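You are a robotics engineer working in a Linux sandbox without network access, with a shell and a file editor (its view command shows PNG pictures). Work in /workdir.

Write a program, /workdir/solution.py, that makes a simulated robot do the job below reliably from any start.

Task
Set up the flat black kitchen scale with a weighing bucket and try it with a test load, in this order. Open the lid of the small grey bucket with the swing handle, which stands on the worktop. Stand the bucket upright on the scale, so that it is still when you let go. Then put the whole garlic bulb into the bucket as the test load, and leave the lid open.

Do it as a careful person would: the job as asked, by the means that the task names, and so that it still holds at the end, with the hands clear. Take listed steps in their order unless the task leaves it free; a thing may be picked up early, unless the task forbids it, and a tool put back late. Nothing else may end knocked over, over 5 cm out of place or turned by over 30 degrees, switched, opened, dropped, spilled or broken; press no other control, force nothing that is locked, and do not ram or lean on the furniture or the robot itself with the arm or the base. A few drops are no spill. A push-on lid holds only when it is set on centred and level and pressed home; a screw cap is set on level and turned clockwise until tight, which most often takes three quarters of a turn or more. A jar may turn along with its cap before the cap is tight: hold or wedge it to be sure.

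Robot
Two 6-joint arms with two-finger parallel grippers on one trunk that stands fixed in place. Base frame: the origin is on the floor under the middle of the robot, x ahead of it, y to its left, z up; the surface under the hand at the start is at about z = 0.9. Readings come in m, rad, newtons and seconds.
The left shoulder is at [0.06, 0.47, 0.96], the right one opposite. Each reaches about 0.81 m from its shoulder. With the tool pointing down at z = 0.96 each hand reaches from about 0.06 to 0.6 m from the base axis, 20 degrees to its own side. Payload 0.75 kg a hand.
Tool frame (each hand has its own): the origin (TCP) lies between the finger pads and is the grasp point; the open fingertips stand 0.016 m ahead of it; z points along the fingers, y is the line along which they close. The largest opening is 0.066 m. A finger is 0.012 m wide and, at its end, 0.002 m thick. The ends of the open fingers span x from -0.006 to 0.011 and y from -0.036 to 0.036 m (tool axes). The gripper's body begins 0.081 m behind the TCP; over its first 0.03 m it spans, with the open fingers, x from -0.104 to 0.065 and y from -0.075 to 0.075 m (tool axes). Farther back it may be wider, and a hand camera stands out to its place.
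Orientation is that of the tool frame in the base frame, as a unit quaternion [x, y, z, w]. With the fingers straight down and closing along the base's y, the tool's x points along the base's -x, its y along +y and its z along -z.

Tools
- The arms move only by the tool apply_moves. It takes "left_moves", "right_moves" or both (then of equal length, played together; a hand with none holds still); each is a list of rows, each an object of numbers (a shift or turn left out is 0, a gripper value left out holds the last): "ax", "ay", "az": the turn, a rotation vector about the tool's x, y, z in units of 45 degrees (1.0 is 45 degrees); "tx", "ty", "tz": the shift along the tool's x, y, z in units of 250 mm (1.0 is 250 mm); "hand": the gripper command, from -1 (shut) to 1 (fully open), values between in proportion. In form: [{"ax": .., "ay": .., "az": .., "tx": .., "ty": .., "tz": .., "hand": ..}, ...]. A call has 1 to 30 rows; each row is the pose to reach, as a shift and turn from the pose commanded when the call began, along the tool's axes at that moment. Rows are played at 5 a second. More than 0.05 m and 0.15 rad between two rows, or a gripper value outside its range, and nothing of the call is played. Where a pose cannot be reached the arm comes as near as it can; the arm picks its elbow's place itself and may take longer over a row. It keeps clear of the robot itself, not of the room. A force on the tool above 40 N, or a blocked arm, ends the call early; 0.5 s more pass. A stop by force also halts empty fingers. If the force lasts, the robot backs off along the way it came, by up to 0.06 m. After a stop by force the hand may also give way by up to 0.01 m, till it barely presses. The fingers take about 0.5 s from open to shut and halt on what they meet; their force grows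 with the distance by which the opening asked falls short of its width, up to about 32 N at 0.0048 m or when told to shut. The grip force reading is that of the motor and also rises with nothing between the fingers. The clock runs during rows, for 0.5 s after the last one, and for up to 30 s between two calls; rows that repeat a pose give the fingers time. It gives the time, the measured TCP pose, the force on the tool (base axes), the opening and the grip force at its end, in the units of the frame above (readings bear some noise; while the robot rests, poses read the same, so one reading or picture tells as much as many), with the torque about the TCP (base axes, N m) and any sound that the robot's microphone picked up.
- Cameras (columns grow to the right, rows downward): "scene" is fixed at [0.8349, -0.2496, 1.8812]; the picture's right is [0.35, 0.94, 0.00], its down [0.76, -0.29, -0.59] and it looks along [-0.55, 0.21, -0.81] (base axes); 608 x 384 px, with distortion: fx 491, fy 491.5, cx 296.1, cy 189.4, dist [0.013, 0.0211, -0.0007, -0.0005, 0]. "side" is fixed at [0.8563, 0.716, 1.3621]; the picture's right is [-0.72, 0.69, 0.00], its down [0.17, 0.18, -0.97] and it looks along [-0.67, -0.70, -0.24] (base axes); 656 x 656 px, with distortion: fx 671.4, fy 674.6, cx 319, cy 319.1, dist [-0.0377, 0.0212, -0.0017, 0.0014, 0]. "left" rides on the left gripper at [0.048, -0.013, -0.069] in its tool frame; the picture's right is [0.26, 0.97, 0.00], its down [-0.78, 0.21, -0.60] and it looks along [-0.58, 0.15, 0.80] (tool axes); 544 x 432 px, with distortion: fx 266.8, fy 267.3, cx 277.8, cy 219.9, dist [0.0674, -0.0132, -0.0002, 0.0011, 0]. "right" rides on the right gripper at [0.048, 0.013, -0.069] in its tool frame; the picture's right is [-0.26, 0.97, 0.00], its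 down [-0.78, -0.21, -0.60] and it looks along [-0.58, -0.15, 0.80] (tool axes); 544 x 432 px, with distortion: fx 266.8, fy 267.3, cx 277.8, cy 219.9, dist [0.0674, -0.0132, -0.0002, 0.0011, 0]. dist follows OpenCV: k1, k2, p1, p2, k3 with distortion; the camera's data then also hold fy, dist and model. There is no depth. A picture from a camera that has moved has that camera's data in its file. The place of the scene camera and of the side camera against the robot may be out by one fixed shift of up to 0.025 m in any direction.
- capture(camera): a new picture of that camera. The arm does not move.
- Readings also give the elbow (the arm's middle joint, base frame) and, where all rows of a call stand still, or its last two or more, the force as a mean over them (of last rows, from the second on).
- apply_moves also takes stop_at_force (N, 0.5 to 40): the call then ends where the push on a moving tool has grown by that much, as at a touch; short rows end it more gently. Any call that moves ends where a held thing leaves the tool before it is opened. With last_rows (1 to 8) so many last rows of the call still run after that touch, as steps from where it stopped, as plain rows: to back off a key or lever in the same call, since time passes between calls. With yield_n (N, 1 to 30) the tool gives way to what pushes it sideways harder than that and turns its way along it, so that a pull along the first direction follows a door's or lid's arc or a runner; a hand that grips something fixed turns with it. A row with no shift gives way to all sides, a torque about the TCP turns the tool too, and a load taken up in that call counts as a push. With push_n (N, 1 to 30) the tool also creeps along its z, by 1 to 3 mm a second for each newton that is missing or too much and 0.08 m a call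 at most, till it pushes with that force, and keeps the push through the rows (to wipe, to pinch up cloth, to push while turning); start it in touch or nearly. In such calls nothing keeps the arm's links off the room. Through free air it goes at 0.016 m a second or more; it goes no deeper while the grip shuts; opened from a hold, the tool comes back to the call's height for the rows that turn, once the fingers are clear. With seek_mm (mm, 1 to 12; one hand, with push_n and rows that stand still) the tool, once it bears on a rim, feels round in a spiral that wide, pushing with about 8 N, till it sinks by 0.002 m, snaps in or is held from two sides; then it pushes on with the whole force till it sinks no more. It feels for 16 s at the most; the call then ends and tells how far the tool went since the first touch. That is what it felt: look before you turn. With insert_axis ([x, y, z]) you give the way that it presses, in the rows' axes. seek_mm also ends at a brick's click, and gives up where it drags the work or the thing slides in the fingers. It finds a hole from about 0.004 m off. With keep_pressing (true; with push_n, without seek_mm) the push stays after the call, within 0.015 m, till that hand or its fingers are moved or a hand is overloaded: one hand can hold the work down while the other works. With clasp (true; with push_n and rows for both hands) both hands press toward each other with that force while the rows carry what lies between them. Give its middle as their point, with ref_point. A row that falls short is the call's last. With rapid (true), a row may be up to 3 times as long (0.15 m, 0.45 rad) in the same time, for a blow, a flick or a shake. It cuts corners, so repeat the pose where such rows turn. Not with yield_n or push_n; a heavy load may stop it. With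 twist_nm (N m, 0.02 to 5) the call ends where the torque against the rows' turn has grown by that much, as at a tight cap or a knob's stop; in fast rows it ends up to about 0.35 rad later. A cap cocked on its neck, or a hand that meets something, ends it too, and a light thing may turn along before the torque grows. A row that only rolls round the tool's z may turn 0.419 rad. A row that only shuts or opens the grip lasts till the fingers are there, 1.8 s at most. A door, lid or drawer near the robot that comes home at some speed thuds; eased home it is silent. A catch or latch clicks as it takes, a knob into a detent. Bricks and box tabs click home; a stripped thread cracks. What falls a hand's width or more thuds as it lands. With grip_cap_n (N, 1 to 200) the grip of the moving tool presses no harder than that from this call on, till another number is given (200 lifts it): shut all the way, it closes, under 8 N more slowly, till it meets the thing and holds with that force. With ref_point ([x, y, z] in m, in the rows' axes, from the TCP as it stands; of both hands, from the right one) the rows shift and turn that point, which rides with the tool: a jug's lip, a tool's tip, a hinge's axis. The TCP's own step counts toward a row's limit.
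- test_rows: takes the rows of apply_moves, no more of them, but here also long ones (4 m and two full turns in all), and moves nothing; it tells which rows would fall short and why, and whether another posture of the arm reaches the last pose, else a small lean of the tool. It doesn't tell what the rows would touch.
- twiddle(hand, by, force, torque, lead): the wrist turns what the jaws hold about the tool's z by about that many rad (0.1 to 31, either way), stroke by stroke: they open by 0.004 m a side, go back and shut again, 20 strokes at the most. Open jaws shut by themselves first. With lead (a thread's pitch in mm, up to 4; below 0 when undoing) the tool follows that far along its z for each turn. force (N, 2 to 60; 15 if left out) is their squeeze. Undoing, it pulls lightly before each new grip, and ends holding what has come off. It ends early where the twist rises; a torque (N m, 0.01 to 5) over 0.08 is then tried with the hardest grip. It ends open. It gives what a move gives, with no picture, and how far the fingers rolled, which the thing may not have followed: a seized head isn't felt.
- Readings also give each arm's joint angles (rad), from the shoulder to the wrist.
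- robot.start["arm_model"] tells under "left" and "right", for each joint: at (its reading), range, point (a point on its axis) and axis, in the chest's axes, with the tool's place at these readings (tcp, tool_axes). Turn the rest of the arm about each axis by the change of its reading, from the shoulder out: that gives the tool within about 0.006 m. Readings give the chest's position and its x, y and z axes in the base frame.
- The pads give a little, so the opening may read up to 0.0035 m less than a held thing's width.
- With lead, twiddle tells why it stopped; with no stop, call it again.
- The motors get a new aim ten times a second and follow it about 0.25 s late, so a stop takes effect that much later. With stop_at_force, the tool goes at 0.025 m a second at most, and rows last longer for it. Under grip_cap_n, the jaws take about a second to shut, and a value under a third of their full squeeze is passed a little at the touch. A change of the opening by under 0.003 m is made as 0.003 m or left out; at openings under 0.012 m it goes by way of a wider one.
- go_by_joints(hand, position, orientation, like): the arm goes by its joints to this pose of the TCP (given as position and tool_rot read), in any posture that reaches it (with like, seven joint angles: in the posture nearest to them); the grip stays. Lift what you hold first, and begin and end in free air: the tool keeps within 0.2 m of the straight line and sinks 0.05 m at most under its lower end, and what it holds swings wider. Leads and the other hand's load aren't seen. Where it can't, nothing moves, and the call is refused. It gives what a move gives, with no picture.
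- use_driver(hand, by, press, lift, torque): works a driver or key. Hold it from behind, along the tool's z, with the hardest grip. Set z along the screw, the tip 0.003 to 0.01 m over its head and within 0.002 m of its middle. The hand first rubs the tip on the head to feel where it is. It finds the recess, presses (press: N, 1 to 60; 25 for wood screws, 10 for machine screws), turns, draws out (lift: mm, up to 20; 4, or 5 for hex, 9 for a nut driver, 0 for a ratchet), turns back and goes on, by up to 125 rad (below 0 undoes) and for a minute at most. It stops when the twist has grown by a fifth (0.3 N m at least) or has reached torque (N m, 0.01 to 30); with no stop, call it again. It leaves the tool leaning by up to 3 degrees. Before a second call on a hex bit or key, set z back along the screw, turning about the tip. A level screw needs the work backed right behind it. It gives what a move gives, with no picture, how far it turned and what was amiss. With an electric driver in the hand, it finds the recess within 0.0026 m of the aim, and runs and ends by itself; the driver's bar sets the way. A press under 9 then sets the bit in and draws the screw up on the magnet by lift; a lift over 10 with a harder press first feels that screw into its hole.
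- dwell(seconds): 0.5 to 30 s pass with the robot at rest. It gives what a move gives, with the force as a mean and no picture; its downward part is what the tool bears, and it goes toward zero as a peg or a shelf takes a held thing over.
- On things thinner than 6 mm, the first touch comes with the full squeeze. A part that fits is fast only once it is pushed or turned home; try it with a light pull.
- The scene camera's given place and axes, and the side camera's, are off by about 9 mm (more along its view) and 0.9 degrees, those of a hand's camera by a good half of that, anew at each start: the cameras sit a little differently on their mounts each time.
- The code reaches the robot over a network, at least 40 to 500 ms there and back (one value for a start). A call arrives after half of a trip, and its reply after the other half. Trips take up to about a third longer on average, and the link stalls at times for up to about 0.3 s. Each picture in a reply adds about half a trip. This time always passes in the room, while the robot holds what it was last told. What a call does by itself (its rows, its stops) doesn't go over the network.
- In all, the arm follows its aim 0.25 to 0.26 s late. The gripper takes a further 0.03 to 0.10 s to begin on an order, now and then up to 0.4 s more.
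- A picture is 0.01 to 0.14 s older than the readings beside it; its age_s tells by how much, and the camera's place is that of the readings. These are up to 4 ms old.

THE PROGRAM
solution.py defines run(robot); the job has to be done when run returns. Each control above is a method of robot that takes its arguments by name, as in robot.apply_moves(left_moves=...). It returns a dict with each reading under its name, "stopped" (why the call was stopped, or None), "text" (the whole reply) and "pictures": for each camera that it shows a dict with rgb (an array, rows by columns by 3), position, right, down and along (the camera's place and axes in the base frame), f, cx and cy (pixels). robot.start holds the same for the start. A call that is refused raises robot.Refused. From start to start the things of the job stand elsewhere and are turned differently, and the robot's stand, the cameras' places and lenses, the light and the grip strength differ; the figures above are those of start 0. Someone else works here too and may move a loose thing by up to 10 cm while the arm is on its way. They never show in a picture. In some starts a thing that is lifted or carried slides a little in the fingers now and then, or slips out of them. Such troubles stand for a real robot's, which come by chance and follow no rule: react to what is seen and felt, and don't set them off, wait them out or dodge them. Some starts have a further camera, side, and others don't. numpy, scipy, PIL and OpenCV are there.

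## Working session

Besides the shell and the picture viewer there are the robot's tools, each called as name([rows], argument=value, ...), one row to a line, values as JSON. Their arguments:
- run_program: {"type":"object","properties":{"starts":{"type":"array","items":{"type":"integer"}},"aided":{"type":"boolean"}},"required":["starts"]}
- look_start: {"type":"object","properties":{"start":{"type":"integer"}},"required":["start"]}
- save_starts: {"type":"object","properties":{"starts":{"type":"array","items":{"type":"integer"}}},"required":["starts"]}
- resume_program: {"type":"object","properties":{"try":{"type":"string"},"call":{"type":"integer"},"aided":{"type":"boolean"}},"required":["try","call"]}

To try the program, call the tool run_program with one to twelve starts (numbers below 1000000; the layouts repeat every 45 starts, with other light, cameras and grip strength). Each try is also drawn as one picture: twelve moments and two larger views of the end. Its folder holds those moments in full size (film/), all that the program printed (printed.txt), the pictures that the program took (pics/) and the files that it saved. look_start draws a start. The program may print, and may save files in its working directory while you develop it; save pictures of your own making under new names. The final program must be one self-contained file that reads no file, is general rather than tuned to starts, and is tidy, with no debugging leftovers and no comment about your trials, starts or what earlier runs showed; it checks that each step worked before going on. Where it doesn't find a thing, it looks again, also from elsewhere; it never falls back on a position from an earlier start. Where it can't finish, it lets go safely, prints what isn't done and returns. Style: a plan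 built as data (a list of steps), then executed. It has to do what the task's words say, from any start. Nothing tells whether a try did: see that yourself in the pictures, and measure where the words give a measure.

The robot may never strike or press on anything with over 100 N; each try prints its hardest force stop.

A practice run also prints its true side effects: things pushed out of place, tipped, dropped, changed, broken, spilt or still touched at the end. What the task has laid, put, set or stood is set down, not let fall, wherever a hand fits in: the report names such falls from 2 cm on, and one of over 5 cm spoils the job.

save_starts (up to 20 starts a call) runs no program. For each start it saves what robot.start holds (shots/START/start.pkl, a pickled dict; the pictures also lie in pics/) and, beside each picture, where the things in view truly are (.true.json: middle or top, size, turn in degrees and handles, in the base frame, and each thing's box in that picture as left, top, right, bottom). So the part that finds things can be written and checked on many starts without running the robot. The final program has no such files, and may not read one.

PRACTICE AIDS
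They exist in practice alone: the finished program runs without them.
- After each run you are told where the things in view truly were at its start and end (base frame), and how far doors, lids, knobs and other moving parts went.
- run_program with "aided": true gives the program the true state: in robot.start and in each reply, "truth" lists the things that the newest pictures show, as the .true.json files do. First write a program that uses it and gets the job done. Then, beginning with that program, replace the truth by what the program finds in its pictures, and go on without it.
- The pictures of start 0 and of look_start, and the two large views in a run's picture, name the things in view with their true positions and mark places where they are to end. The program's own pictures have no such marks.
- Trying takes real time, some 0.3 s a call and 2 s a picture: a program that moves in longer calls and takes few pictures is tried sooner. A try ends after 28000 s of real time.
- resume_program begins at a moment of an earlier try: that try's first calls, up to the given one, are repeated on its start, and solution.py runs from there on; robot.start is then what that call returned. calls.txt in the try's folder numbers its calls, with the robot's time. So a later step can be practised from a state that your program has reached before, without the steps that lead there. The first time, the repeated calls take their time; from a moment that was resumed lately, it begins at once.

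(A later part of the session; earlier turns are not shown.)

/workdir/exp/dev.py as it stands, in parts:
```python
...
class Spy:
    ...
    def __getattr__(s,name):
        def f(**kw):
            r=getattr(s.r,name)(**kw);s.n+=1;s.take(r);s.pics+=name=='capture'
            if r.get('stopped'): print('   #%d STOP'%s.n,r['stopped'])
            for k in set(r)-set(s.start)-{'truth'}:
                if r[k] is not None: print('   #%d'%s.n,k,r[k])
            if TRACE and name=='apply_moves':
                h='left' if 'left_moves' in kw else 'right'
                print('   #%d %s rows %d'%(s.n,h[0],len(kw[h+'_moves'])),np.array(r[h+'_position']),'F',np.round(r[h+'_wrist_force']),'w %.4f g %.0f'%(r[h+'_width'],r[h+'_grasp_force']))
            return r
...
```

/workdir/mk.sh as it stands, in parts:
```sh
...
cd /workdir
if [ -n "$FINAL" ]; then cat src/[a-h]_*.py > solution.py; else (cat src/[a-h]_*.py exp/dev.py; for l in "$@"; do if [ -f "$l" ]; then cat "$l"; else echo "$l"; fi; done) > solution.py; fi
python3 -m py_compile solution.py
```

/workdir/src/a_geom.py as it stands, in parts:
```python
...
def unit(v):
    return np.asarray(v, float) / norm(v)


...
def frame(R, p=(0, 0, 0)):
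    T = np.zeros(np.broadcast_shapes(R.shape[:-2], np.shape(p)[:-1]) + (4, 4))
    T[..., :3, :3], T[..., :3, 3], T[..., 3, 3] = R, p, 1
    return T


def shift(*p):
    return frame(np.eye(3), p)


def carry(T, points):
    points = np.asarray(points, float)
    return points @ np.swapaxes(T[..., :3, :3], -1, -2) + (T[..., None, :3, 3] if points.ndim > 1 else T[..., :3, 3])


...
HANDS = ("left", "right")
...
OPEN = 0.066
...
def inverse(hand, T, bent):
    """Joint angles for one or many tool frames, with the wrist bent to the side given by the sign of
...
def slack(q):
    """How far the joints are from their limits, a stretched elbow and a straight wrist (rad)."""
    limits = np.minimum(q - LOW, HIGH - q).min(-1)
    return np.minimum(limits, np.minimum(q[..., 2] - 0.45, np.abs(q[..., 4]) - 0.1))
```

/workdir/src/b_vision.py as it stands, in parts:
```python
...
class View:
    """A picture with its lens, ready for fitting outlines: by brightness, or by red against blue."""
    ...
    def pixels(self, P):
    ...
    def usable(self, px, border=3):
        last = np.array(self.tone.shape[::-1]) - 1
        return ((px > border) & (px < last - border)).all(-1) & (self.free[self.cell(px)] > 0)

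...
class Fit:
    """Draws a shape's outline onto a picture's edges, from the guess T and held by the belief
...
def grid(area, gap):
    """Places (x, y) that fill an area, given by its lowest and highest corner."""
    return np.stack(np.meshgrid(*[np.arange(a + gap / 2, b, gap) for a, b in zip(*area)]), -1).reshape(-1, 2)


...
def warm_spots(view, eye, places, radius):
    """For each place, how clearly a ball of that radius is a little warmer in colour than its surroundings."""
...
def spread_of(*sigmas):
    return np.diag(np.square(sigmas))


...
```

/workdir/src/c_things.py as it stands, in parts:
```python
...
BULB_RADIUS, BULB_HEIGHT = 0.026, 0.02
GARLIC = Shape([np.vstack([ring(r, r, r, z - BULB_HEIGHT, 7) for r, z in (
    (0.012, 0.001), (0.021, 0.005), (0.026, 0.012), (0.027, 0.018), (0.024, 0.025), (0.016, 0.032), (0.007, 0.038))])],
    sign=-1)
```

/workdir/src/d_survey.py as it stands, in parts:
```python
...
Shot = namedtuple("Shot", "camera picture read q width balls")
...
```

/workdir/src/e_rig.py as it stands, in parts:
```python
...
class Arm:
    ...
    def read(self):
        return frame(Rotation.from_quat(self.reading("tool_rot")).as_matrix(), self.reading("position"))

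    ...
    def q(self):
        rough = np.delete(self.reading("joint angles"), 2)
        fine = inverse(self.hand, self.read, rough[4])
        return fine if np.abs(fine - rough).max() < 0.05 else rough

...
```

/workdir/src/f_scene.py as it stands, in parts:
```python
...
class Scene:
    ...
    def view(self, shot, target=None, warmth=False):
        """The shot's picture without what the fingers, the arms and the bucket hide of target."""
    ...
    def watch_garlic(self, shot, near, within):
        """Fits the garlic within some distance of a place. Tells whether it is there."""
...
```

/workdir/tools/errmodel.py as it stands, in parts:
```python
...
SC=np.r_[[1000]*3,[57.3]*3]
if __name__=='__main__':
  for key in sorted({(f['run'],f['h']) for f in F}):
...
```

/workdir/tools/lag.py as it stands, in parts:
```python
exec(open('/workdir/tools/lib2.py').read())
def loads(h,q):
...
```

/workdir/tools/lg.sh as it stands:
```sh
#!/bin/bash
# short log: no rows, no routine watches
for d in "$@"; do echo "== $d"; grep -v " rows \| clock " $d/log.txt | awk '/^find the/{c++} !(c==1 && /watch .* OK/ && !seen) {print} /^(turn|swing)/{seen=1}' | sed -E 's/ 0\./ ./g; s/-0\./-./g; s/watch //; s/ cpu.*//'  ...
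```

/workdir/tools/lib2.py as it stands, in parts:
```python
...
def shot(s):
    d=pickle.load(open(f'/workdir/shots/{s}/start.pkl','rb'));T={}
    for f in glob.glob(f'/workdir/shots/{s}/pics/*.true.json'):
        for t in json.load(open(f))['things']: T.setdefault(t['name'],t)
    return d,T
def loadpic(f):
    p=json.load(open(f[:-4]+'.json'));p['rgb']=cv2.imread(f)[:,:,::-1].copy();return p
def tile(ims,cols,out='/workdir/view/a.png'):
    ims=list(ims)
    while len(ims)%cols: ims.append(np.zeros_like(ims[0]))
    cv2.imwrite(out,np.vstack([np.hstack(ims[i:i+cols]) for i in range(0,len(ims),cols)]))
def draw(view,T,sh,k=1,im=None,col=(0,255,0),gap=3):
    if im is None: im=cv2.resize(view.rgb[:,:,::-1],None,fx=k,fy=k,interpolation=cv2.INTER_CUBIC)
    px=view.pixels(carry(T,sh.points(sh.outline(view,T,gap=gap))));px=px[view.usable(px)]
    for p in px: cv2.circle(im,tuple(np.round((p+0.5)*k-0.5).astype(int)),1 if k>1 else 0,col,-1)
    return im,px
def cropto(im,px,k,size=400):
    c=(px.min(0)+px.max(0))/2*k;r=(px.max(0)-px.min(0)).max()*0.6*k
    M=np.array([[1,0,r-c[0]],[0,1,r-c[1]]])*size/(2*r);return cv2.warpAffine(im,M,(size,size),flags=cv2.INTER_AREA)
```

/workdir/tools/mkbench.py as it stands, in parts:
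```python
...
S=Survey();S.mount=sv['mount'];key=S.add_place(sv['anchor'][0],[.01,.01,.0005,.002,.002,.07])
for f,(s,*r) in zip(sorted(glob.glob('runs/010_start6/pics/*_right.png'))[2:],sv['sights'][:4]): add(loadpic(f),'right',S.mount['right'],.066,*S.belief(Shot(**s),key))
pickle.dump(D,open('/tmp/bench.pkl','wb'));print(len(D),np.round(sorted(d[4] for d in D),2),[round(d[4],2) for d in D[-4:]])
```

```bash
cd /workdir && cat src/b_vision.py
```

```text
# ---------------------------------------------------------------- fitting outlines to pictures

BINS = 12


class View:
    """A picture with its lens, ready for fitting outlines: by brightness, or by red against blue."""

    def __init__(self, picture, warmth=False):
        self.rgb = np.ascontiguousarray(picture["rgb"])
        self.focal = np.array([picture["f"], picture.get("fy", picture["f"])])
        self.centre = np.array([picture["cx"], picture["cy"]])
        self.dist = np.array(picture.get("dist", np.zeros(5)), float)
        self.tone = np.log(self.rgb.astype(np.float32).mean(2) + 25)
        if warmth:
            red, _, blue = np.log(cv2.GaussianBlur(self.rgb.astype(np.float32), (0, 0), 1) + 10).transpose(2, 0, 1)
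            self.tone = red - blue
        self.soft = cv2.GaussianBlur(self.tone, (0, 0), 0.7)
        self.free = np.ones(self.tone.shape, np.uint8)
        self.maps = {}

    def pixels(self, P):
        xy = np.clip(P[..., :2] / np.maximum(P[..., 2:], 0.005), -1.6, 1.6)
        x, y = xy[..., 0], xy[..., 1]
        r = x * x + y * y
        k1, k2, p1, p2, k3 = self.dist
        g = 1 + r * (k1 + r * (k2 + r * k3))
        bent = [x * g + 2 * p1 * x * y + p2 * (r + 2 * x * x), y * g + p1 * (r + 2 * y * y) + 2 * p2 * x * y]
        return np.stack(bent, -1) * self.focal + self.centre

    def cell(self, px):
        rows, cols = self.tone.shape
        i = np.round(px).astype(int)
        return np.clip(i[..., 1], 0, rows - 1), np.clip(i[..., 0], 0, cols - 1)

    def usable(self, px, border=3):
        last = np.array(self.tone.shape[::-1]) - 1
        return ((px > border) & (px < last - border)).all(-1) & (self.free[self.cell(px)] > 0)

    def cover(self, P):
        """Leaves out what the convex body with the corners P (camera frame) hides."""
        hull = cv2.convexHull((P[:, :2] / np.maximum(P[:, 2:], 0.004)).astype(np.float32))[:, 0]
        rim = np.vstack([np.linspace(a, b, 30) for a, b in zip(hull, np.roll(hull, -1, 0))])
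        rim = np.round(self.pixels(np.c_[rim, np.ones(len(rim))])).astype(np.int32)
        cv2.fillPoly(self.free, [rim], 0)
        cv2.polylines(self.free, [rim], True, 0, 8)

    def cover_ball(self, centre, radius):
        if centre[2] > radius and norm(centre[:2]) < 1.6 * centre[2]:
            u, v = np.round(self.pixels(centre)).astype(int).tolist()
            cv2.circle(self.free, (u, v), int(self.focal[0] * radius * norm(centre) / centre[2] ** 2) + 2, 0, -1)

    def edges_across(self, px, normal, reach, sign, faint):
        """Places and strengths of the edges that each normal crosses within reach pixels."""
        d = np.arange(-reach - 1, reach + 1.01, 0.5)
        line = px[:, None] + d[None, :, None] * normal[:, None]
        beside = np.array([-1.5, 0, 1.5])[None, None, :, None] * (normal[:, ::-1] * [-1, 1])[:, None, None]
        at = (line[:, :, None] + beside).reshape(len(px), -1, 2).astype(np.float32)
        tone = cv2.remap(self.soft, at[..., 0], at[..., 1], cv2.INTER_LINEAR, borderMode=cv2.BORDER_REPLICATE)
        tone = tone.reshape(len(px), len(d), 3).mean(2)
        rise = (tone[:, 2:] - tone[:, :-2]) * self.usable(line[:, 1:-1], 1)
        rise = np.where(sign[:, None] == 0, np.abs(rise), np.maximum(rise * sign[:, None], 0))
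        before, here, after = rise[:, :-2], rise[:, 1:-1], rise[:, 2:]
        peak = (here >= before) & (here > after)
        place = d[2:-2] + 0.25 * peak * (before - after) / np.minimum(before - 2 * here + after, -1e-9)
        return place, peak * here ** 2 / (here ** 2 + faint ** 2)

    def edge_maps(self, spread):
        """For each direction, how much an edge that runs that way stands out within spread pixels."""
        if spread not in self.maps:
            tone = cv2.GaussianBlur(self.tone, (0, 0), 1.1)
            gx, gy = cv2.Sobel(tone, -1, 1, 0) / 8, cv2.Sobel(tone, -1, 0, 1) / 8
            power, way = gx * gx + gy * gy, np.arctan2(gy, gx)
            power = power / (power + 0.016 ** 2) * self.free
            disc = cv2.getStructuringElement(cv2.MORPH_ELLIPSE, (2 * spread + 1,) * 2)
            maps = [cv2.dilate(power * np.cos(way - np.pi * i / BINS) ** 12, disc) for i in range(BINS)]
            maps = np.array([cv2.GaussianBlur(m, (0, 0), 0.5 * spread + 0.3) for m in maps])
            self.maps[spread] = maps - 0.6 * maps.mean(0)
        return self.maps[spread]

    def plain(self):
        """How even and grey each place is, from 0 to 1."""
        if "plain" not in self.maps:
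            colour = np.log(cv2.GaussianBlur(self.rgb, (0, 0), 1.5).astype(np.float32) + 15)
            colour -= colour.mean(2, keepdims=True)
            colour -= np.median(colour.reshape(-1, 3)[::7], axis=0)
            tone = cv2.GaussianBlur(self.tone, (0, 0), 1.3)
            rough = cv2.blur(np.hypot(cv2.Sobel(tone, -1, 1, 0), cv2.Sobel(tone, -1, 0, 1)) / 8, (3, 3))
            self.maps["plain"] = np.exp(-(rough / 0.03) ** 2 - (norm(colour, axis=2) / 0.2) ** 2)
        return self.maps["plain"]


class Shape:
    """A thing as convex parts. sign: 1 for a part darker than what is around it, 0 for either way.
    shortest: shorter edges of the part are left out. faces: points on its plain grey faces."""

    def __init__(self, parts, sign=0, shortest=0.0, faces=None):
        self.parts, self.faces = parts, faces
        self.corners = np.vstack(parts)
        self.sign = np.broadcast_to(sign, len(parts))
        self.shortest = np.broadcast_to(shortest, len(parts))
        planes = [ConvexHull(part).equations for part in parts]
        self.planes = [p[np.unique(np.round(p, 3), axis=0, return_index=True)[1]] for p in planes]

    def points(self, marks, ahead=0.0):
        """Marks are rows of: first corner, second corner, share of the way between them, part."""
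        a, b = self.corners[marks[:, 0].astype(int)], self.corners[marks[:, 1].astype(int)]
        return a + (b - a) * (marks[:, 2:3] + ahead)

    def hides(self, part, eye, P, inset=0.0007):
        planes = self.planes[part]
        rate = (P - eye) @ planes[:, :3].T
        t = -(planes[:, :3] @ eye + planes[:, 3] + inset) / np.where(np.abs(rate) < 1e-9, 1e-9, rate)
        return np.where(rate < 0, t, 0).max(1) < np.minimum(np.where(rate >= 0, t, 1).min(1), 1)

    def outline(self, view, T, gap=5):
        """Marks along the parts' outlines that no other part hides; T is the thing in the camera frame."""
        marks, first = [np.zeros((0, 4))], 0
        for k, part in enumerate(self.parts):
            P = carry(T, part)
            if P[:, 2].min() > 0.008:
                xy = (P[:, :2] / P[:, 2:]).astype(np.float32)
                hull = cv2.convexHull(xy, returnPoints=False)[:, 0]
                hull = np.r_[hull, hull[0]]
                run = np.r_[0, np.cumsum(norm(np.diff(xy[hull], axis=0), axis=1))] * view.focal[0]
                at = np.arange(gap / 2, min(run[-1], 4000), gap)
                j = np.searchsorted(run, at) - 1
                a, b, share = hull[j], hull[j + 1], (at - run[j]) / (run[j + 1] - run[j])
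                share = share * P[a, 2] / (share * P[a, 2] + (1 - share) * P[b, 2])
                long = norm(part[a] - part[b], axis=1) >= self.shortest[k]
                marks.append(np.c_[a + first, b + first, share, np.full(len(j), k)][long])
            first += len(part)
        marks, eye = np.vstack(marks), inv(T)[:3, 3]
        for k in range(len(self.parts)):
            marks = marks[~self.hides(k, eye, self.points(marks)) | (marks[:, 3] == k)]
        return marks


class Fit:
    """Draws a shape's outline onto a picture's edges, from the guess T and held by the belief
    (mean, covariance). quality: the share of the outline that lies on edges; count: its marks in view;
    weight: what the picture alone says about the pose, and seen: the pose that it alone gives."""

    def __init__(self, view, shape, T, belief, blurs=(6, 4, 3, 2, 1.3, 1), faint=0.03, marks=None):
        self.T, self.quality, self.count, self.score = T, 0.0, 0, 0.0
        hold = inv(belief[1])
        for blur in blurs:
            used = shape.outline(view, T) if marks is None else marks
            used = used[view.usable(view.pixels(carry(T, shape.points(used))))]
            if len(used) < 10:
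                return
            P = shape.points(used)
            px = view.pixels(carry(T, P))
            along = view.pixels(carry(T, shape.points(used, 0.01))) - px
            normal = along[:, ::-1] * [1, -1] / (norm(along, axis=1, keepdims=True) + 1e-12)
            sign = shape.sign[used[:, 3].astype(int)]
            place, strength = view.edges_across(px, normal, np.ceil(2.5 * blur + 1), sign, faint)
            moved = np.array([view.pixels(carry(T @ step(e * 1e-5), P)) for e in np.eye(6)])
            J = ((moved - px) * normal).sum(2).T / 1e-5
            x, off = np.zeros(6), twist(inv(belief[0]) @ T)
            for _ in range(6):
                pull = strength * np.exp(-0.5 * ((place - (J @ x)[:, None]) / blur) ** 2)
                total = pull.sum(1)
                miss = (pull * place).sum(1) / (total + 1e-9) - J @ x
                w = total / (total + 0.3) / (4 * blur * blur)
                weight, drift = J.T @ (J * w[:, None]), J.T @ (w * miss)
                change = np.linalg.solve(weight + hold, drift - hold @ (x + off))
                x, drift = x + change, drift - weight @ change
            T = T @ step(x)
        self.T, self.quality, self.count, self.weight = T, pull.max(1).mean(), len(used), weight
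        self.seen = T @ step(np.linalg.solve(weight + np.diag([1e3] * 3 + [30] * 3), drift))
        self.strain = (x + off) @ hold @ (x + off)
        self.score = self.quality * self.count / (self.count + 30) - 0.002 * self.strain


def rate(view, shape, anchor, poses, spread, n=90):
    """How well the outline that the shape has at anchor lies on edges at each of many like poses."""
    marks = shape.outline(view, anchor, gap=2)
    if len(marks) < 10:
        return np.zeros(len(poses))
    marks = marks[np.linspace(0, len(marks) - 1, n).astype(int)]
    P = np.vstack([shape.points(marks), shape.points(marks, 0.02)])
    if shape.faces is not None:
        eye = inv(anchor)[:3, 3]
        hidden = np.any([shape.hides(k, eye, shape.faces, 0.002) for k in range(len(shape.parts))], 0)
        P = np.vstack([P, shape.faces[~hidden]])
    px = view.pixels(carry(poses, P))
    rim, along, faces = px[:, :n], px[:, n:2 * n] - px[:, :n], px[:, 2 * n:]
    way = np.round((np.arctan2(along[..., 1], along[..., 0]) / np.pi + 0.5) * BINS).astype(int) % BINS
    ok = view.usable(rim)
    score = (view.edge_maps(spread)[(way, *view.cell(rim))] * ok).sum(1) / (0.7 * ok.sum(1) + 0.3 * n)
    ok = view.usable(faces)
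    return score * ((view.plain()[view.cell(faces)] * ok).sum(1) + 1) / (ok.sum(1) + 2)


def best_few(poses, scores, keep, distance, turn):
    best = []
    for T in poses[np.argsort(-scores)[:2000]]:
        if len(best) < keep and all(norm(T[:3, 3] - B[:3, 3]) > distance or norm(T[:3, 0] - B[:3, 0]) > turn
                                    for B in best):
            best.append(T)
    return best


def search(view, shape, belief):
    """The best fit among poses drawn from a belief, shaken to free it from neighbouring edges."""
    (mean, cov), rng = belief, np.random.default_rng(0)
    draws = rng.normal(size=(2500, 6)) @ np.linalg.cholesky(cov).T * 1.2
    poses = mean @ frame(Rotation.from_rotvec(draws[:, 3:]).as_matrix(), draws[:, :3])
    guesses = [mean] + best_few(poses, rate(view, shape, mean, poses, 4), 5, 0.008, 0.1)
    best = max((Fit(view, shape, T, belief) for T in guesses), key=lambda fit: fit.score)
    for _ in range(16 if best.count else 0):
        shaken = best.T @ step(np.linalg.cholesky(inv(best.weight / 70 + inv(cov))) @ rng.normal(size=6))
        best = max(best, Fit(view, shape, shaken, belief, (2.5, 1.7, 1.2, 1)), key=lambda fit: fit.score)
    return best


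def grid(area, gap):
    """Places (x, y) that fill an area, given by its lowest and highest corner."""
    return np.stack(np.meshgrid(*[np.arange(a + gap / 2, b, gap) for a, b in zip(*area)]), -1).reshape(-1, 2)


def sweep(view, eye, shape, area, z, keep=10):
    """Poses in the camera frame at which a thing might stand within an area, at height z."""
    into, poses, scores = inv(eye), [np.zeros((0, 4, 4))], [np.zeros(0)]
    tile = np.min(np.r_[0.2, np.subtract(area[1], area[0])])
    for centre in grid(area, tile):
        middle = carry(into, [*centre, z])
        if middle[2] < 0.1 or np.abs(middle[:2]).max() > middle[2] + tile:
            continue
        gap = max(0.008, 5 * norm(middle) / view.focal[0])
        spread = int(np.clip(round(0.55 * gap * view.focal[0] / norm(middle)), 3, 6))
        for yaw in np.arange(0, 360, 15) * DEG:
            poses.append(into @ standing(*grid((centre - tile / 2, centre + tile / 2), gap).T, yaw, z))
            scores.append(rate(view, shape, into @ standing(*centre, yaw, z), poses[-1], spread))
    return best_few(np.vstack(poses), np.concatenate(scores), keep, 0.025, 0.5)


def warm_spots(view, eye, places, radius):
    """For each place, how clearly a ball of that radius is a little warmer in colour than its surroundings."""
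    P = carry(inv(eye), places)
    across = np.cross(P, [0, 1, 0])
    sides = np.stack([across, np.cross(P, across)], 1)
    sides /= norm(sides, axis=2, keepdims=True)
    round_ = np.exp(2j * np.pi * np.arange(16) / 16)

    def warmth(*sizes):
        offsets = np.concatenate([size * radius * round_ for size in sizes])
        px = view.pixels(P[:, None] + np.c_[offsets.real, offsets.imag] @ sides)
        ok = view.usable(px) & (P[:, 2:] > 0.03)
        values = np.sort(np.where(ok, view.soft[view.cell(px)], 9), axis=1)
        return ok.mean(1), [values[np.arange(len(P)), (share * ok.sum(1)).astype(int)] for share in (0.2, 0.5, 0.8)]

    (shown, inner), (around, outer) = warmth(0.3, 0.7), warmth(1.3, 1.7)
    contrast, mottle = inner[1] - outer[1], inner[2] - inner[0] + outer[2] - outer[0]
    clear = (inner[0] - outer[2]) / (mottle + 0.05)
    return np.where((shown > 0.8) & (around > 0.5) & (contrast < 0.25), clear, -1)


def spread_of(*sigmas):
    return np.diag(np.square(sigmas))


# ---------------------------------------------------------------- the fingers in their camera

FINGER = np.array([[-0.0207, 0.0053, -0.04], [-0.0013, 0, 0.0155], [0.0085, 0, 0.0155],
                   [0.0085, 0.002, 0.0155], [0.0203, 0.0243, -0.04]])
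FINGER_ROOT = np.array([[-0.021, 0.004, -0.045], [0.025, 0.004, -0.045], [0.023, 0.012, -0.03],
                        [0.025, 0.03, -0.045], [-0.026, 0.007, -0.06], [-0.021, 0.03, -0.06]])
FINGER_MARKS = np.array([[5 * k + i, 5 * k + i + 1, share, k] for k in (0, 1)
                         for i, shares in ((0, np.linspace(0, 0.95, 24)), (1, np.linspace(0.2, 0.8, 8)),
                                           (3, np.linspace(0.03, 0.7, 24))) for share in shares])


def both_fingers(corners, width):
    one = corners + [0, width / 2, 0]
    return [one, one * [1, -1, 1]]


def find_mount(view, hand, width):
    """Where the hand's camera sits in the tool frame, from the fingers' edges in its picture."""
    s = SENSE[hand]
    along, right = unit([-0.578, -s * 0.155, 0.801]), unit([-s * 0.259, 0.966, 0])
    right = unit(right - along * (along @ right))
    drawn = frame(np.column_stack([right, np.cross(along, right), along]), [0.047, s * 0.0132, -0.0695])
    fingers = Shape([carry(inv(drawn), f) for f in both_fingers(FINGER, width)], sign=[1, -1])
    loose = spread_of(0.004, 0.004, 0.008, 0.007, 0.007, 0.007)
    fits = [Fit(view, fingers, shift(0, 0, z), (shift(0, 0, z), loose), (20, 14, 10, 7, 5, 3, 2, 1.3, 1),
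                0.12, FINGER_MARKS) for z in (0, -0.008, 0.008)]
    return drawn @ inv(max(fits, key=lambda fit: fit.quality).T)
```

```bash
cd /workdir && python3 - <<'E'
import re
p='exp/dev.py';s=open(p).read()
s=s.replace("""            for k in set(r)-set(s.start)-{'truth'}:
                if r[k] is not None: print('   #%d'%s.n,k,r[k])
""","""            for k in r:
                if ('heard' in k or 'reach' in k) and r[k]: print('   #%d'%s.n,k,str(r[k])[:90])
""")
open(p,'w').write(s)
p='tools/lg.sh';s=open(p).read()
s=s.replace('grep -v " rows \\| clock "','grep -v " rows \\| clock \\|taken\\|joints allow\\|mean force\\|stops so far\\| slit "')
open(p,'w').write(s)
E
cat tools/lg.sh; cat tools/lib2.py; tools/lg.sh runs/021_start2 | tail -32; ls runs/021_start2/pics | tail -50 | tr '\n' ' '
```

```text
#!/bin/bash
# short log: no rows, no routine watches
for d in "$@"; do echo "== $d"; grep -v " rows \| clock \|taken\|joints allow\|mean force\|stops so far\| slit " $d/log.txt | awk '/^find the/{c++} !(c==1 && /watch .* OK/ && !seen) {print} /^(turn|swing)/{seen=1}' | sed -E 's/ 0\./ ./g; s/-0\./-./g; s/watch //; s/ cpu.*//' | cut -c1-170; done
import json,glob,sys,pickle,time,os
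for _f in sorted(glob.glob('/workdir/src/[a-h]_*.py')): exec(compile(open(_f).read(),_f,'exec'))
np.set_printoptions(precision=4,suppress=True,linewidth=170)
def shot(s):
    d=pickle.load(open(f'/workdir/shots/{s}/start.pkl','rb'));T={}
    for f in glob.glob(f'/workdir/shots/{s}/pics/*.true.json'):
        for t in json.load(open(f))['things']: T.setdefault(t['name'],t)
    return d,T
def loadpic(f):
    p=json.load(open(f[:-4]+'.json'));p['rgb']=cv2.imread(f)[:,:,::-1].copy();return p
def tile(ims,cols,out='/workdir/view/a.png'):
    ims=list(ims)
    while len(ims)%cols: ims.append(np.zeros_like(ims[0]))
    cv2.imwrite(out,np.vstack([np.hstack(ims[i:i+cols]) for i in range(0,len(ims),cols)]))
def draw(view,T,sh,k=1,im=None,col=(0,255,0),gap=3):
    if im is None: im=cv2.resize(view.rgb[:,:,::-1],None,fx=k,fy=k,interpolation=cv2.INTER_CUBIC)
    px=view.pixels(carry(T,sh.points(sh.outline(view,T,gap=gap))));px=px[view.usable(px)]
    for p in px: cv2.circle(im,tuple(np.round((p+0.5)*k-0.5).astype(int)),1 if k>1 else 0,col,-1)
    return im,px
def cropto(im,px,k,size=400):
    c=(px.min(0)+px.max(0))/2*k;r=(px.max(0)-px.min(0)).max()*0.6*k
    M=np.array([[1,0,r-c[0]],[0,1,r-c[1]]])*size/(2*r);return cv2.warpAffine(im,M,(size,size),flags=cv2.INTER_AREA)
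   #95 est .402 -.159 .900 tab -119 lid 108 handle -94 | TRUE .402 -.160 .900 tab -119 tilt 0 lid 108.0 handle 94.0
stand the bucket on the scale
   way left+ merit .23 spare .35 #12
   #99 bucket left OK .65/321/3 .65/321/1 moved 1.4
   #105 scale right NO .00/0/0 .00/0/0 moved .0
   #106 scale scene NO .95/21/0 .95/22/0 moved .0
   #107 scale side OK .88/140/2 .88/140/2 moved .5
   #115 scale right OK .92/56/0 .92/56/0 moved .5
   #125 bucket right OK .63/366/0 .63/366/0 moved 2.3
   #125 est .516 .056 .918 tab -105 lid 108 handle -94 | TRUE .516 .055 .918 tab -105 tilt 0 lid 108.0 handle 94.0
put the garlic into the bucket
   #128 est .516 .056 .918 tab -105 lid 108 handle -94 | TRUE .516 .055 .918 tab -105 tilt 0 lid 108.0 handle 94.0
  the garlic is not where it was
put the garlic into the bucket
   #134 est .516 .056 .918 tab -105 lid 108 handle -94 | TRUE .516 .055 .918 tab -105 tilt 0 lid 108.0 handle 94.0
  the garlic is not where it was
put the garlic into the bucket
   #143 est .516 .056 .918 tab -105 lid 108 handle -94 | TRUE .516 .055 .918 tab -105 tilt 0 lid 108.0 handle 94.0
  the garlic is not where it was
put the garlic into the bucket
   #165 est .516 .056 .918 tab -105 lid 108 handle -94 | TRUE .516 .055 .918 tab -105 tilt 0 lid 108.0 handle 94.0
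  the garlic is not where it was
put the garlic into the bucket
   #176 est .516 .056 .918 tab -105 lid 108 handle -94 | TRUE .516 .055 .918 tab -105 tilt 0 lid 108.0 handle 94.0
  the garlic is not where it was
put the garlic into the bucket
   #187 est .516 .056 .918 tab -105 lid 108 handle -94 | TRUE .516 .055 .918 tab -105 tilt 0 lid 108.0 handle 94.0
  the garlic is not where it was
put the garlic into the bucket
   #198 est .516 .056 .918 tab -105 lid 108 handle -94 | TRUE .516 .055 .918 tab -105 tilt 0 lid 108.0 handle 94.0
  the garlic is not where it was
Not done: put the garlic into the bucket; check the result and clear the hands
170_scene.json 170_scene.png 171_side.json 171_side.png 173_left.json 173_left.png 175_left.json 175_left.png 177_left.json 177_left.png 181_right.json 181_right.png 182_scene.json 182_scene.png 185_left.json 185_left.png 187_left.json 187_left.png 190_left.json 190_left.png 193_scene.json 193_scene.png 194_side.json 194_side.png 196_left.json 196_left.png 198_left.json 198_left.png 201_left.json 201_left.png 204_scene.json 204_scene.png 205_side.json 205_side.png 207_left.json 207_left.png 209_left.json 209_left.png 212_left.json 212_left.png 215_scene.json 215_scene.png 216_side.json 216_side.png 218_left.json 218_left.png 220_left.json 220_left.png 223_left.json 223_left.png 
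```

```bash
cd /workdir && ls runs/021_start2/pics/*.png | tail -60 | xargs -n1 basename | tr '\n' ' '; cat > /tmp/v.py <<'E'
exec(open('/workdir/tools/lib2.py').read())
fs=sys.argv[2:]
ims=[]
for f in fs:
    im=cv2.imread(f);im=cv2.resize(im,(544,432));cv2.putText(im,'/'.join(f.split('/')[-3::2]),(4,16),0,0.5,(0,0,255),1);ims.append(im)
tile(ims,int(sys.argv[1]))
E
cp /tmp/v.py tools/v.py; P=runs/021_start2/pics; python3 tools/v.py 3 $P/196_left.png $P/198_left.png $P/201_left.png $P/185_left.png $P/187_left.png $P/190_left.png
```

```text
039_scene.png 040_side.png 042_left.png 048_right.png 060_right.png 061_right.png 065_right.png 082_right.png 083_right.png 085_right.png 086_right.png 097_right.png 098_right.png 101_right.png 114_right.png 115_right.png 120_left.png 126_right.png 127_right.png 128_scene.png 129_side.png 137_right.png 138_right.png 142_right.png 149_right.png 152_left.png 153_scene.png 154_side.png 156_left.png 158_left.png 159_scene.png 160_side.png 162_left.png 164_left.png 167_left.png 170_scene.png 171_side.png 173_left.png 175_left.png 177_left.png 181_right.png 182_scene.png 185_left.png 187_left.png 190_left.png 193_scene.png 194_side.png 196_left.png 198_left.png 201_left.png 204_scene.png 205_side.png 207_left.png 209_left.png 212_left.png 215_scene.png 216_side.png 218_left.png 220_left.png 223_left.png 
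```

View /workdir/view/a.png

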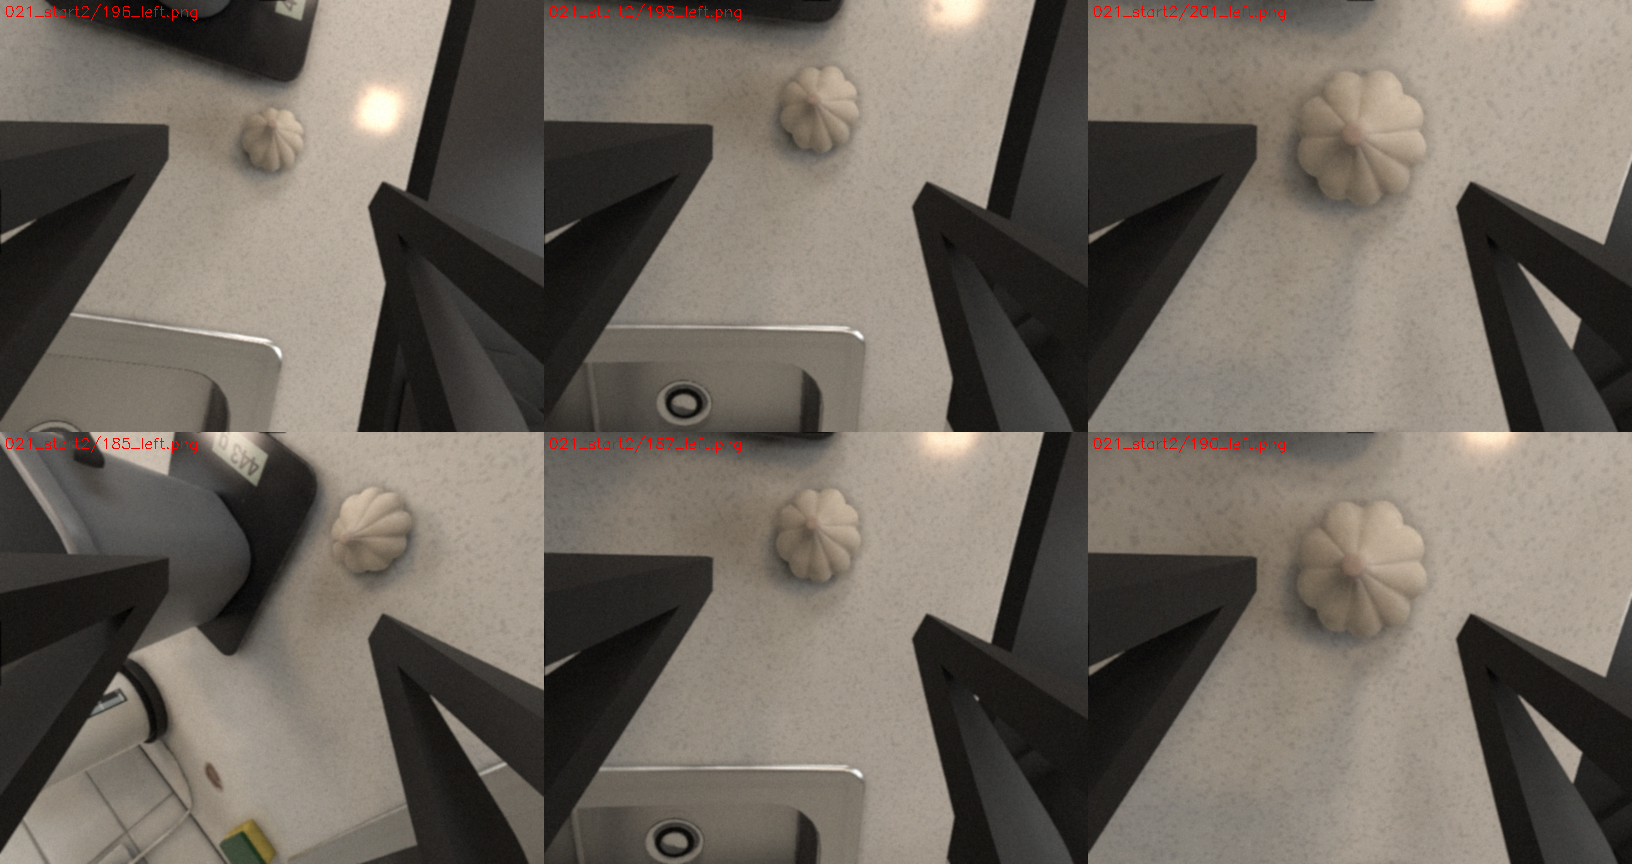

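```bash
cd /workdir && cat src/d_survey.py | sed -n 1,103p | head -110; cat > /tmp/g.py <<'E'
exec(open('/workdir/tools/lib2.py').read())
ims=[]
for f in sys.argv[1:]:
    p=loadpic(f);v=View(p,True)
    eye=frame(np.column_stack([p['right'],p['down'],p['along']]),p['position'])
    hit=eye[:3,3]+eye[:3,:3]@unit([0,-0.33,1])*(0.92-eye[2,3])/(eye[:3,:3]@unit([0,-0.33,1]))[2]
    pl=grid((hit[:2]-0.05,hit[:2]+0.05),0.004);pl=np.c_[pl,np.full(len(pl),0.92)]
    sc=warm_spots(v,eye,pl,BULB_RADIUS);place=pl[sc.argmax()]
    belief=inv(eye)@shift(*place),spread_of(0.008,0.008,0.0015,0.002,0.002,0.002)
    fit=Fit(v,GARLIC,belief[0],belief,(6,4,3,2.5),faint=0.008)
    print(f[-22:],'spot %.2f'%sc.max(),'q %.2f'%fit.quality,'range %.3f'%norm(fit.T[:3,3]))
    w=np.clip((v.soft-np.median(v.soft))*700+128,0,255).astype(np.uint8);im=cv2.cvtColor(w,cv2.COLOR_GRAY2BGR)
    im,px=draw(v,fit.T,GARLIC,1,im);ims.append(im)
tile(ims,3)
E
P=runs/021_start2/pics; python3 /tmp/g.py $P/196_left.png $P/198_left.png $P/201_left.png $P/185_left.png $P/187_left.png $P/190_left.png
```

```text
# ---------------------------------------------------------------- one estimate from all pictures

FIXED_CAMERAS = ("scene", "side")
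Shot = namedtuple("Shot", "camera picture read q width balls")


class Survey:
    """Least squares over all fits: the things' places, and how far the cameras and the arms' joints,
    feet and hands truly are from what is read. A thing gets a new key each time it may have moved."""

    def __init__(self):
        self.x, self.sigma, self.anchor, self.mount, self.sights = {}, {}, {}, {}, []
        self.cov = np.zeros((0, 0))
        for hand in HANDS:
            self.add(hand, [0.014] * 3 + [0.035] * 3 + [0.003] * 3 + [0.005] * 3 + [0.001] * 3 + [0.004] * 3)
        for camera in FIXED_CAMERAS:
            self.add(camera, [0.018] * 3 + [0.015] * 3)

    def add(self, key, sigma):
        self.x[key], self.sigma[key] = np.zeros(len(sigma)), np.array(sigma, float)
        self.cov = block_diag(self.cov, spread_of(*sigma))

    def add_place(self, T, sigma):
        key = len(self.anchor)
        self.anchor[key] = T
        self.add(key, sigma)
        return key

    def place(self, key):
        return self.anchor[key] @ step(self.x[key])

    def foot(self, hand):
        return shift(*SHOULDER[hand]) @ step(self.x[hand][6:12]) @ shift(*-SHOULDER[hand])

    def true_tool(self, hand, q, read):
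        x = self.x[hand]
        return self.foot(hand) @ forward(hand, q + x[:6]) @ inv(forward(hand, q)) @ read @ step(x[12:])

    def joints_for(self, hand, T, bent):
        """The joint readings at which the tool truly is at T."""
        return inverse(hand, inv(self.foot(hand)) @ T @ inv(step(self.x[hand][12:])), bent) - self.x[hand][:6]

    def eye(self, shot):
        if shot.camera in HANDS:
            return self.true_tool(shot.camera, shot.q, shot.read) @ self.mount[shot.camera]
        return shot.read @ step(self.x[shot.camera])

    def slices(self):
        ends = np.cumsum([len(x) for x in self.x.values()])
        return {key: slice(end - len(x), end) for (key, x), end in zip(self.x.items(), ends)}

    def linearise(self, shot, key, about):
        """The thing's pose in the camera against about, and its slopes by all unknowns."""
        def miss():
            return twist(inv(self.eye(shot) @ about) @ self.place(key))
        here, at = miss(), self.slices()
        J = np.zeros((6, len(self.cov)))
        for name in (shot.camera, key):
            for i in range(len(self.x[name])):
                self.x[name][i] += 1e-5
                J[:, at[name].start + i] = (miss() - here) / 1e-5
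                self.x[name][i] -= 1e-5
        return here, J

    def note(self, shot, key, fit):
        floor = spread_of(*[0.0007] * 3, *[0.003] * 3)
        self.sights.append((shot, key, fit.seen, fit.weight @ inv(np.eye(6) + floor @ fit.weight)))
        self.solve()

    def forget(self, shot, key):
        self.sights = [sight for sight in self.sights if sight[0] is not shot or sight[1] != key]
        self.solve()

    def solve(self):
        hold = 1 / np.concatenate(list(self.sigma.values())) ** 2
        start = np.concatenate(list(self.x.values()))
        lines = [(*self.linearise(shot, key, seen), weight) for shot, key, seen, weight in self.sights]
        change = np.zeros(len(start))
        for turn in range(6):
            H, g = np.diag(hold), hold * start
            for miss, J, weight in lines:
                left = miss + J @ change
                trust = 1 / (1 + left @ weight @ left / 20) if turn else 1
                H, g = H + trust * J.T @ weight @ J, g + trust * J.T @ weight @ miss
            change = -np.linalg.solve(H, g)
        for key, at in self.slices().items():
            self.x[key] = start[at] + change[at]
        self.cov = inv(H)

    def belief(self, shot, key):
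        """Mean and covariance of the thing's pose in the shot's camera frame."""
        mean = inv(self.eye(shot)) @ self.place(key)
        J = self.linearise(shot, key, mean)[1]
        return mean, J @ self.cov @ J.T + spread_of(*[0.001] * 3, *[0.004] * 3)

    def guess(self, shot, T, sigma):
        """The same for a thing that is only supposed to be at T."""
        key = self.add_place(T, sigma)
        belief = self.belief(shot, key)
        del self.x[key], self.sigma[key], self.anchor[key]
        self.cov = self.cov[:-6, :-6]
        return belief
art2/pics/196_left.png spot 0.51 q 0.46 range 0.271
art2/pics/198_left.png spot 0.40 q 0.45 range 0.220
art2/pics/201_left.png spot 0.31 q 0.23 range 0.134
art2/pics/185_left.png spot 0.03 q 0.24 range 0.248
art2/pics/187_left.png spot 0.39 q 0.45 range 0.207
art2/pics/190_left.png spot 0.27 q 0.33 range 0.133
```

View /workdir/view/a.png

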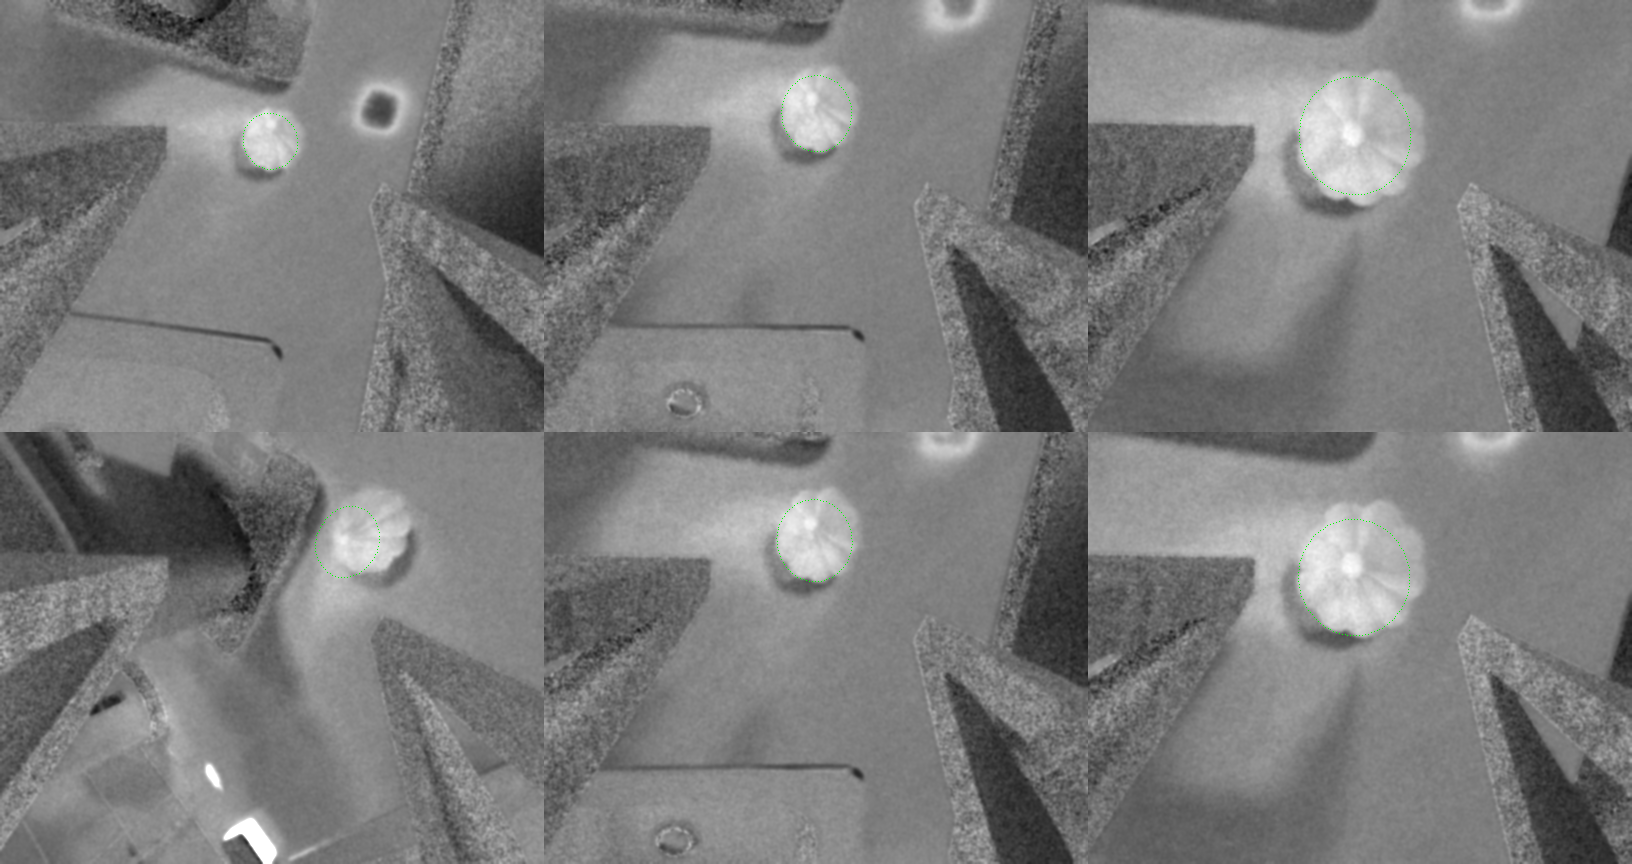

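```bash
cd /workdir && cat > tools/replay.py <<'E'
exec(open('/workdir/tools/lib2.py').read())
class _U(pickle.Unpickler):
    def persistent_load(s,k): return None if k in('NOPIC','SPY') else globals()[k]
def ck(f): return _U(open(f,'rb')).load()
def campose(p): return frame(Rotation.from_matrix(np.column_stack([p['right'],p['down'],p['along']])).as_matrix(),p['position'])
_d=shot(0)[0]
GIVEN={h:inv(frame(Rotation.from_quat(_d[h+'_tool_rot']).as_matrix(),_d[h+'_position']))@campose(_d['pictures'][h]) for h in HANDS}
FAR=np.array([[0,0,-9,0.01]])
def reshot(f,width=OPEN):
    p=loadpic(f);c=f[:-4].split('_')[-1]
    if c not in HANDS: return Shot(c,p,campose(p),None,None,FAR)
    read=campose(p)@inv(GIVEN[c]);q=max((inverse(c,read,b) for b in(1,-1)),key=lambda q:min(slack(q),0.0)+1e-3*q[4])
    return Shot(c,p,read,q,width,FAR)
E
python3 - <<'E'
exec(open('/workdir/tools/replay.py').read())
import collections
S=[]
for d in sorted(glob.glob('/workdir/shots/*')):
    s=int(d.split('/')[-1]);_,T=shot(s)
    for n,t in T.items():
        if 'garlic' in n: S.append((s,n,t['size'],t['centre'][2] if 'centre' in t else None))
print(S[:3]);print(np.array([x[2] for x in S]).min(0),np.array([x[2] for x in S]).max(0),len(S))
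n,T,job=ck(sorted(glob.glob('runs/021_start2/ck*.pkl'))[-1]);print(n,T.keys());print([t for k,t in T.items() if 'garlic' in k])
E
ls runs | tr '\n' ' '
```

```text
[(0, 'garlic bulb', [0.056, 0.056, 0.051], 0.926), (1, 'garlic bulb', [0.056, 0.056, 0.051], 0.926), (10, 'garlic bulb', [0.056, 0.056, 0.051], 0.926)]
[0.056 0.056 0.051] [0.056 0.056 0.051] 35
189 dict_keys(['food waste caddy lid', 'food waste caddy', 'kitchen scale pan', 'garlic bulb', 'dish brush', 'green bean', 'baby corn', 'food waste caddy handle', 'short steel tray', 'kitchen scale tare button', 'kitchen scale', 'top kitchen unit drawer', 'kettle lid', 'kettle switch', 'kettle', 'carrot end', 'tap spout', 'tap lever', 'sponge'])
[{'name': 'garlic bulb', 'centre': [0.397, 0.193, 0.926], 'size': [0.056, 0.056, 0.051], 'yaw': 136.0, 'tilt': 0, 'foot_top_z': [0.9, 0.951]}]
003_start6 004_start20 005_start20 006_start20 007_start6 008_start6 009_start27 009_start6 009_start9 010_start6 011_start6 012_start6 013_start6 014_start6 015_start6 016_start6 017_start6 018_start6 019_start6 020_start4 021_start0 021_start16 021_start2 021_start21 021_start30 021_start9 
```

```bash
cd /workdir && cat > tools/t_garlic.py <<'E'
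exec(open('/workdir/tools/replay.py').read())
def cases(dirs):
    for d in dirs:
        cks=sorted(glob.glob(d+'/ck*.pkl'));_,T0,_=ck(cks[0])
        jobs=[ck(c) for c in cks];n,T,job=jobs[-1]
        T0=jobs[1][1];g=np.array(T0['garlic bulb']['centre'])-[0,0,0.006]
        job.scene.bucket.key=None
        for f in sorted(glob.glob(d+'/pics/*_left.png')+glob.glob(d+'/pics/*_right.png')):
            s=reshot(f);P=carry(inv(job.rig.survey.eye(s)),g);v=View(s.picture);px=v.pixels(P)
            if 0.1<P[2] and norm(P)<0.4 and 30<px[0]<510 and 30<px[1]<400:
                vv=job.scene.view(s)
                if vv.usable(px): yield f,s,job.scene,g,P,px
if __name__=='__main__':
    rng=np.random.default_rng(0);ims=[]
    for f,s,scene,g,P,px in cases(sys.argv[1:]):
        ok=scene.watch_garlic(s,g+np.r_[rng.normal(size=2)*0.01,0],0.04);e=(scene.garlic-g)*1000 if ok else None
        v=View(s.picture);im=v.rgb[:,:,::-1].copy()
        if ok: im,_=draw(v,inv(scene.survey.eye(s))@shift(*scene.garlic),GARLIC,1,im)
        r=v.focal[0]*0.04/P[2];im=cropto(im,np.array([px-r,px+r]),1,130)
        cv2.putText(im,'%s %s'%(f.split('/')[1][9:],f.split('/')[-1][:5]),(2,10),0,0.35,(0,0,255),1)
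        cv2.putText(im,'%.2f %s'%(norm(P),'%.0f %.0f'%tuple(e[:2]) if ok else 'NO'),(2,125),0,0.4,(0,0,255),1);ims.append(im)
    print(len(ims));tile(ims,12)
E
OMP_NUM_THREADS=1 python3 tools/t_garlic.py runs/019_start6 runs/021_start*
```

```text
65
```

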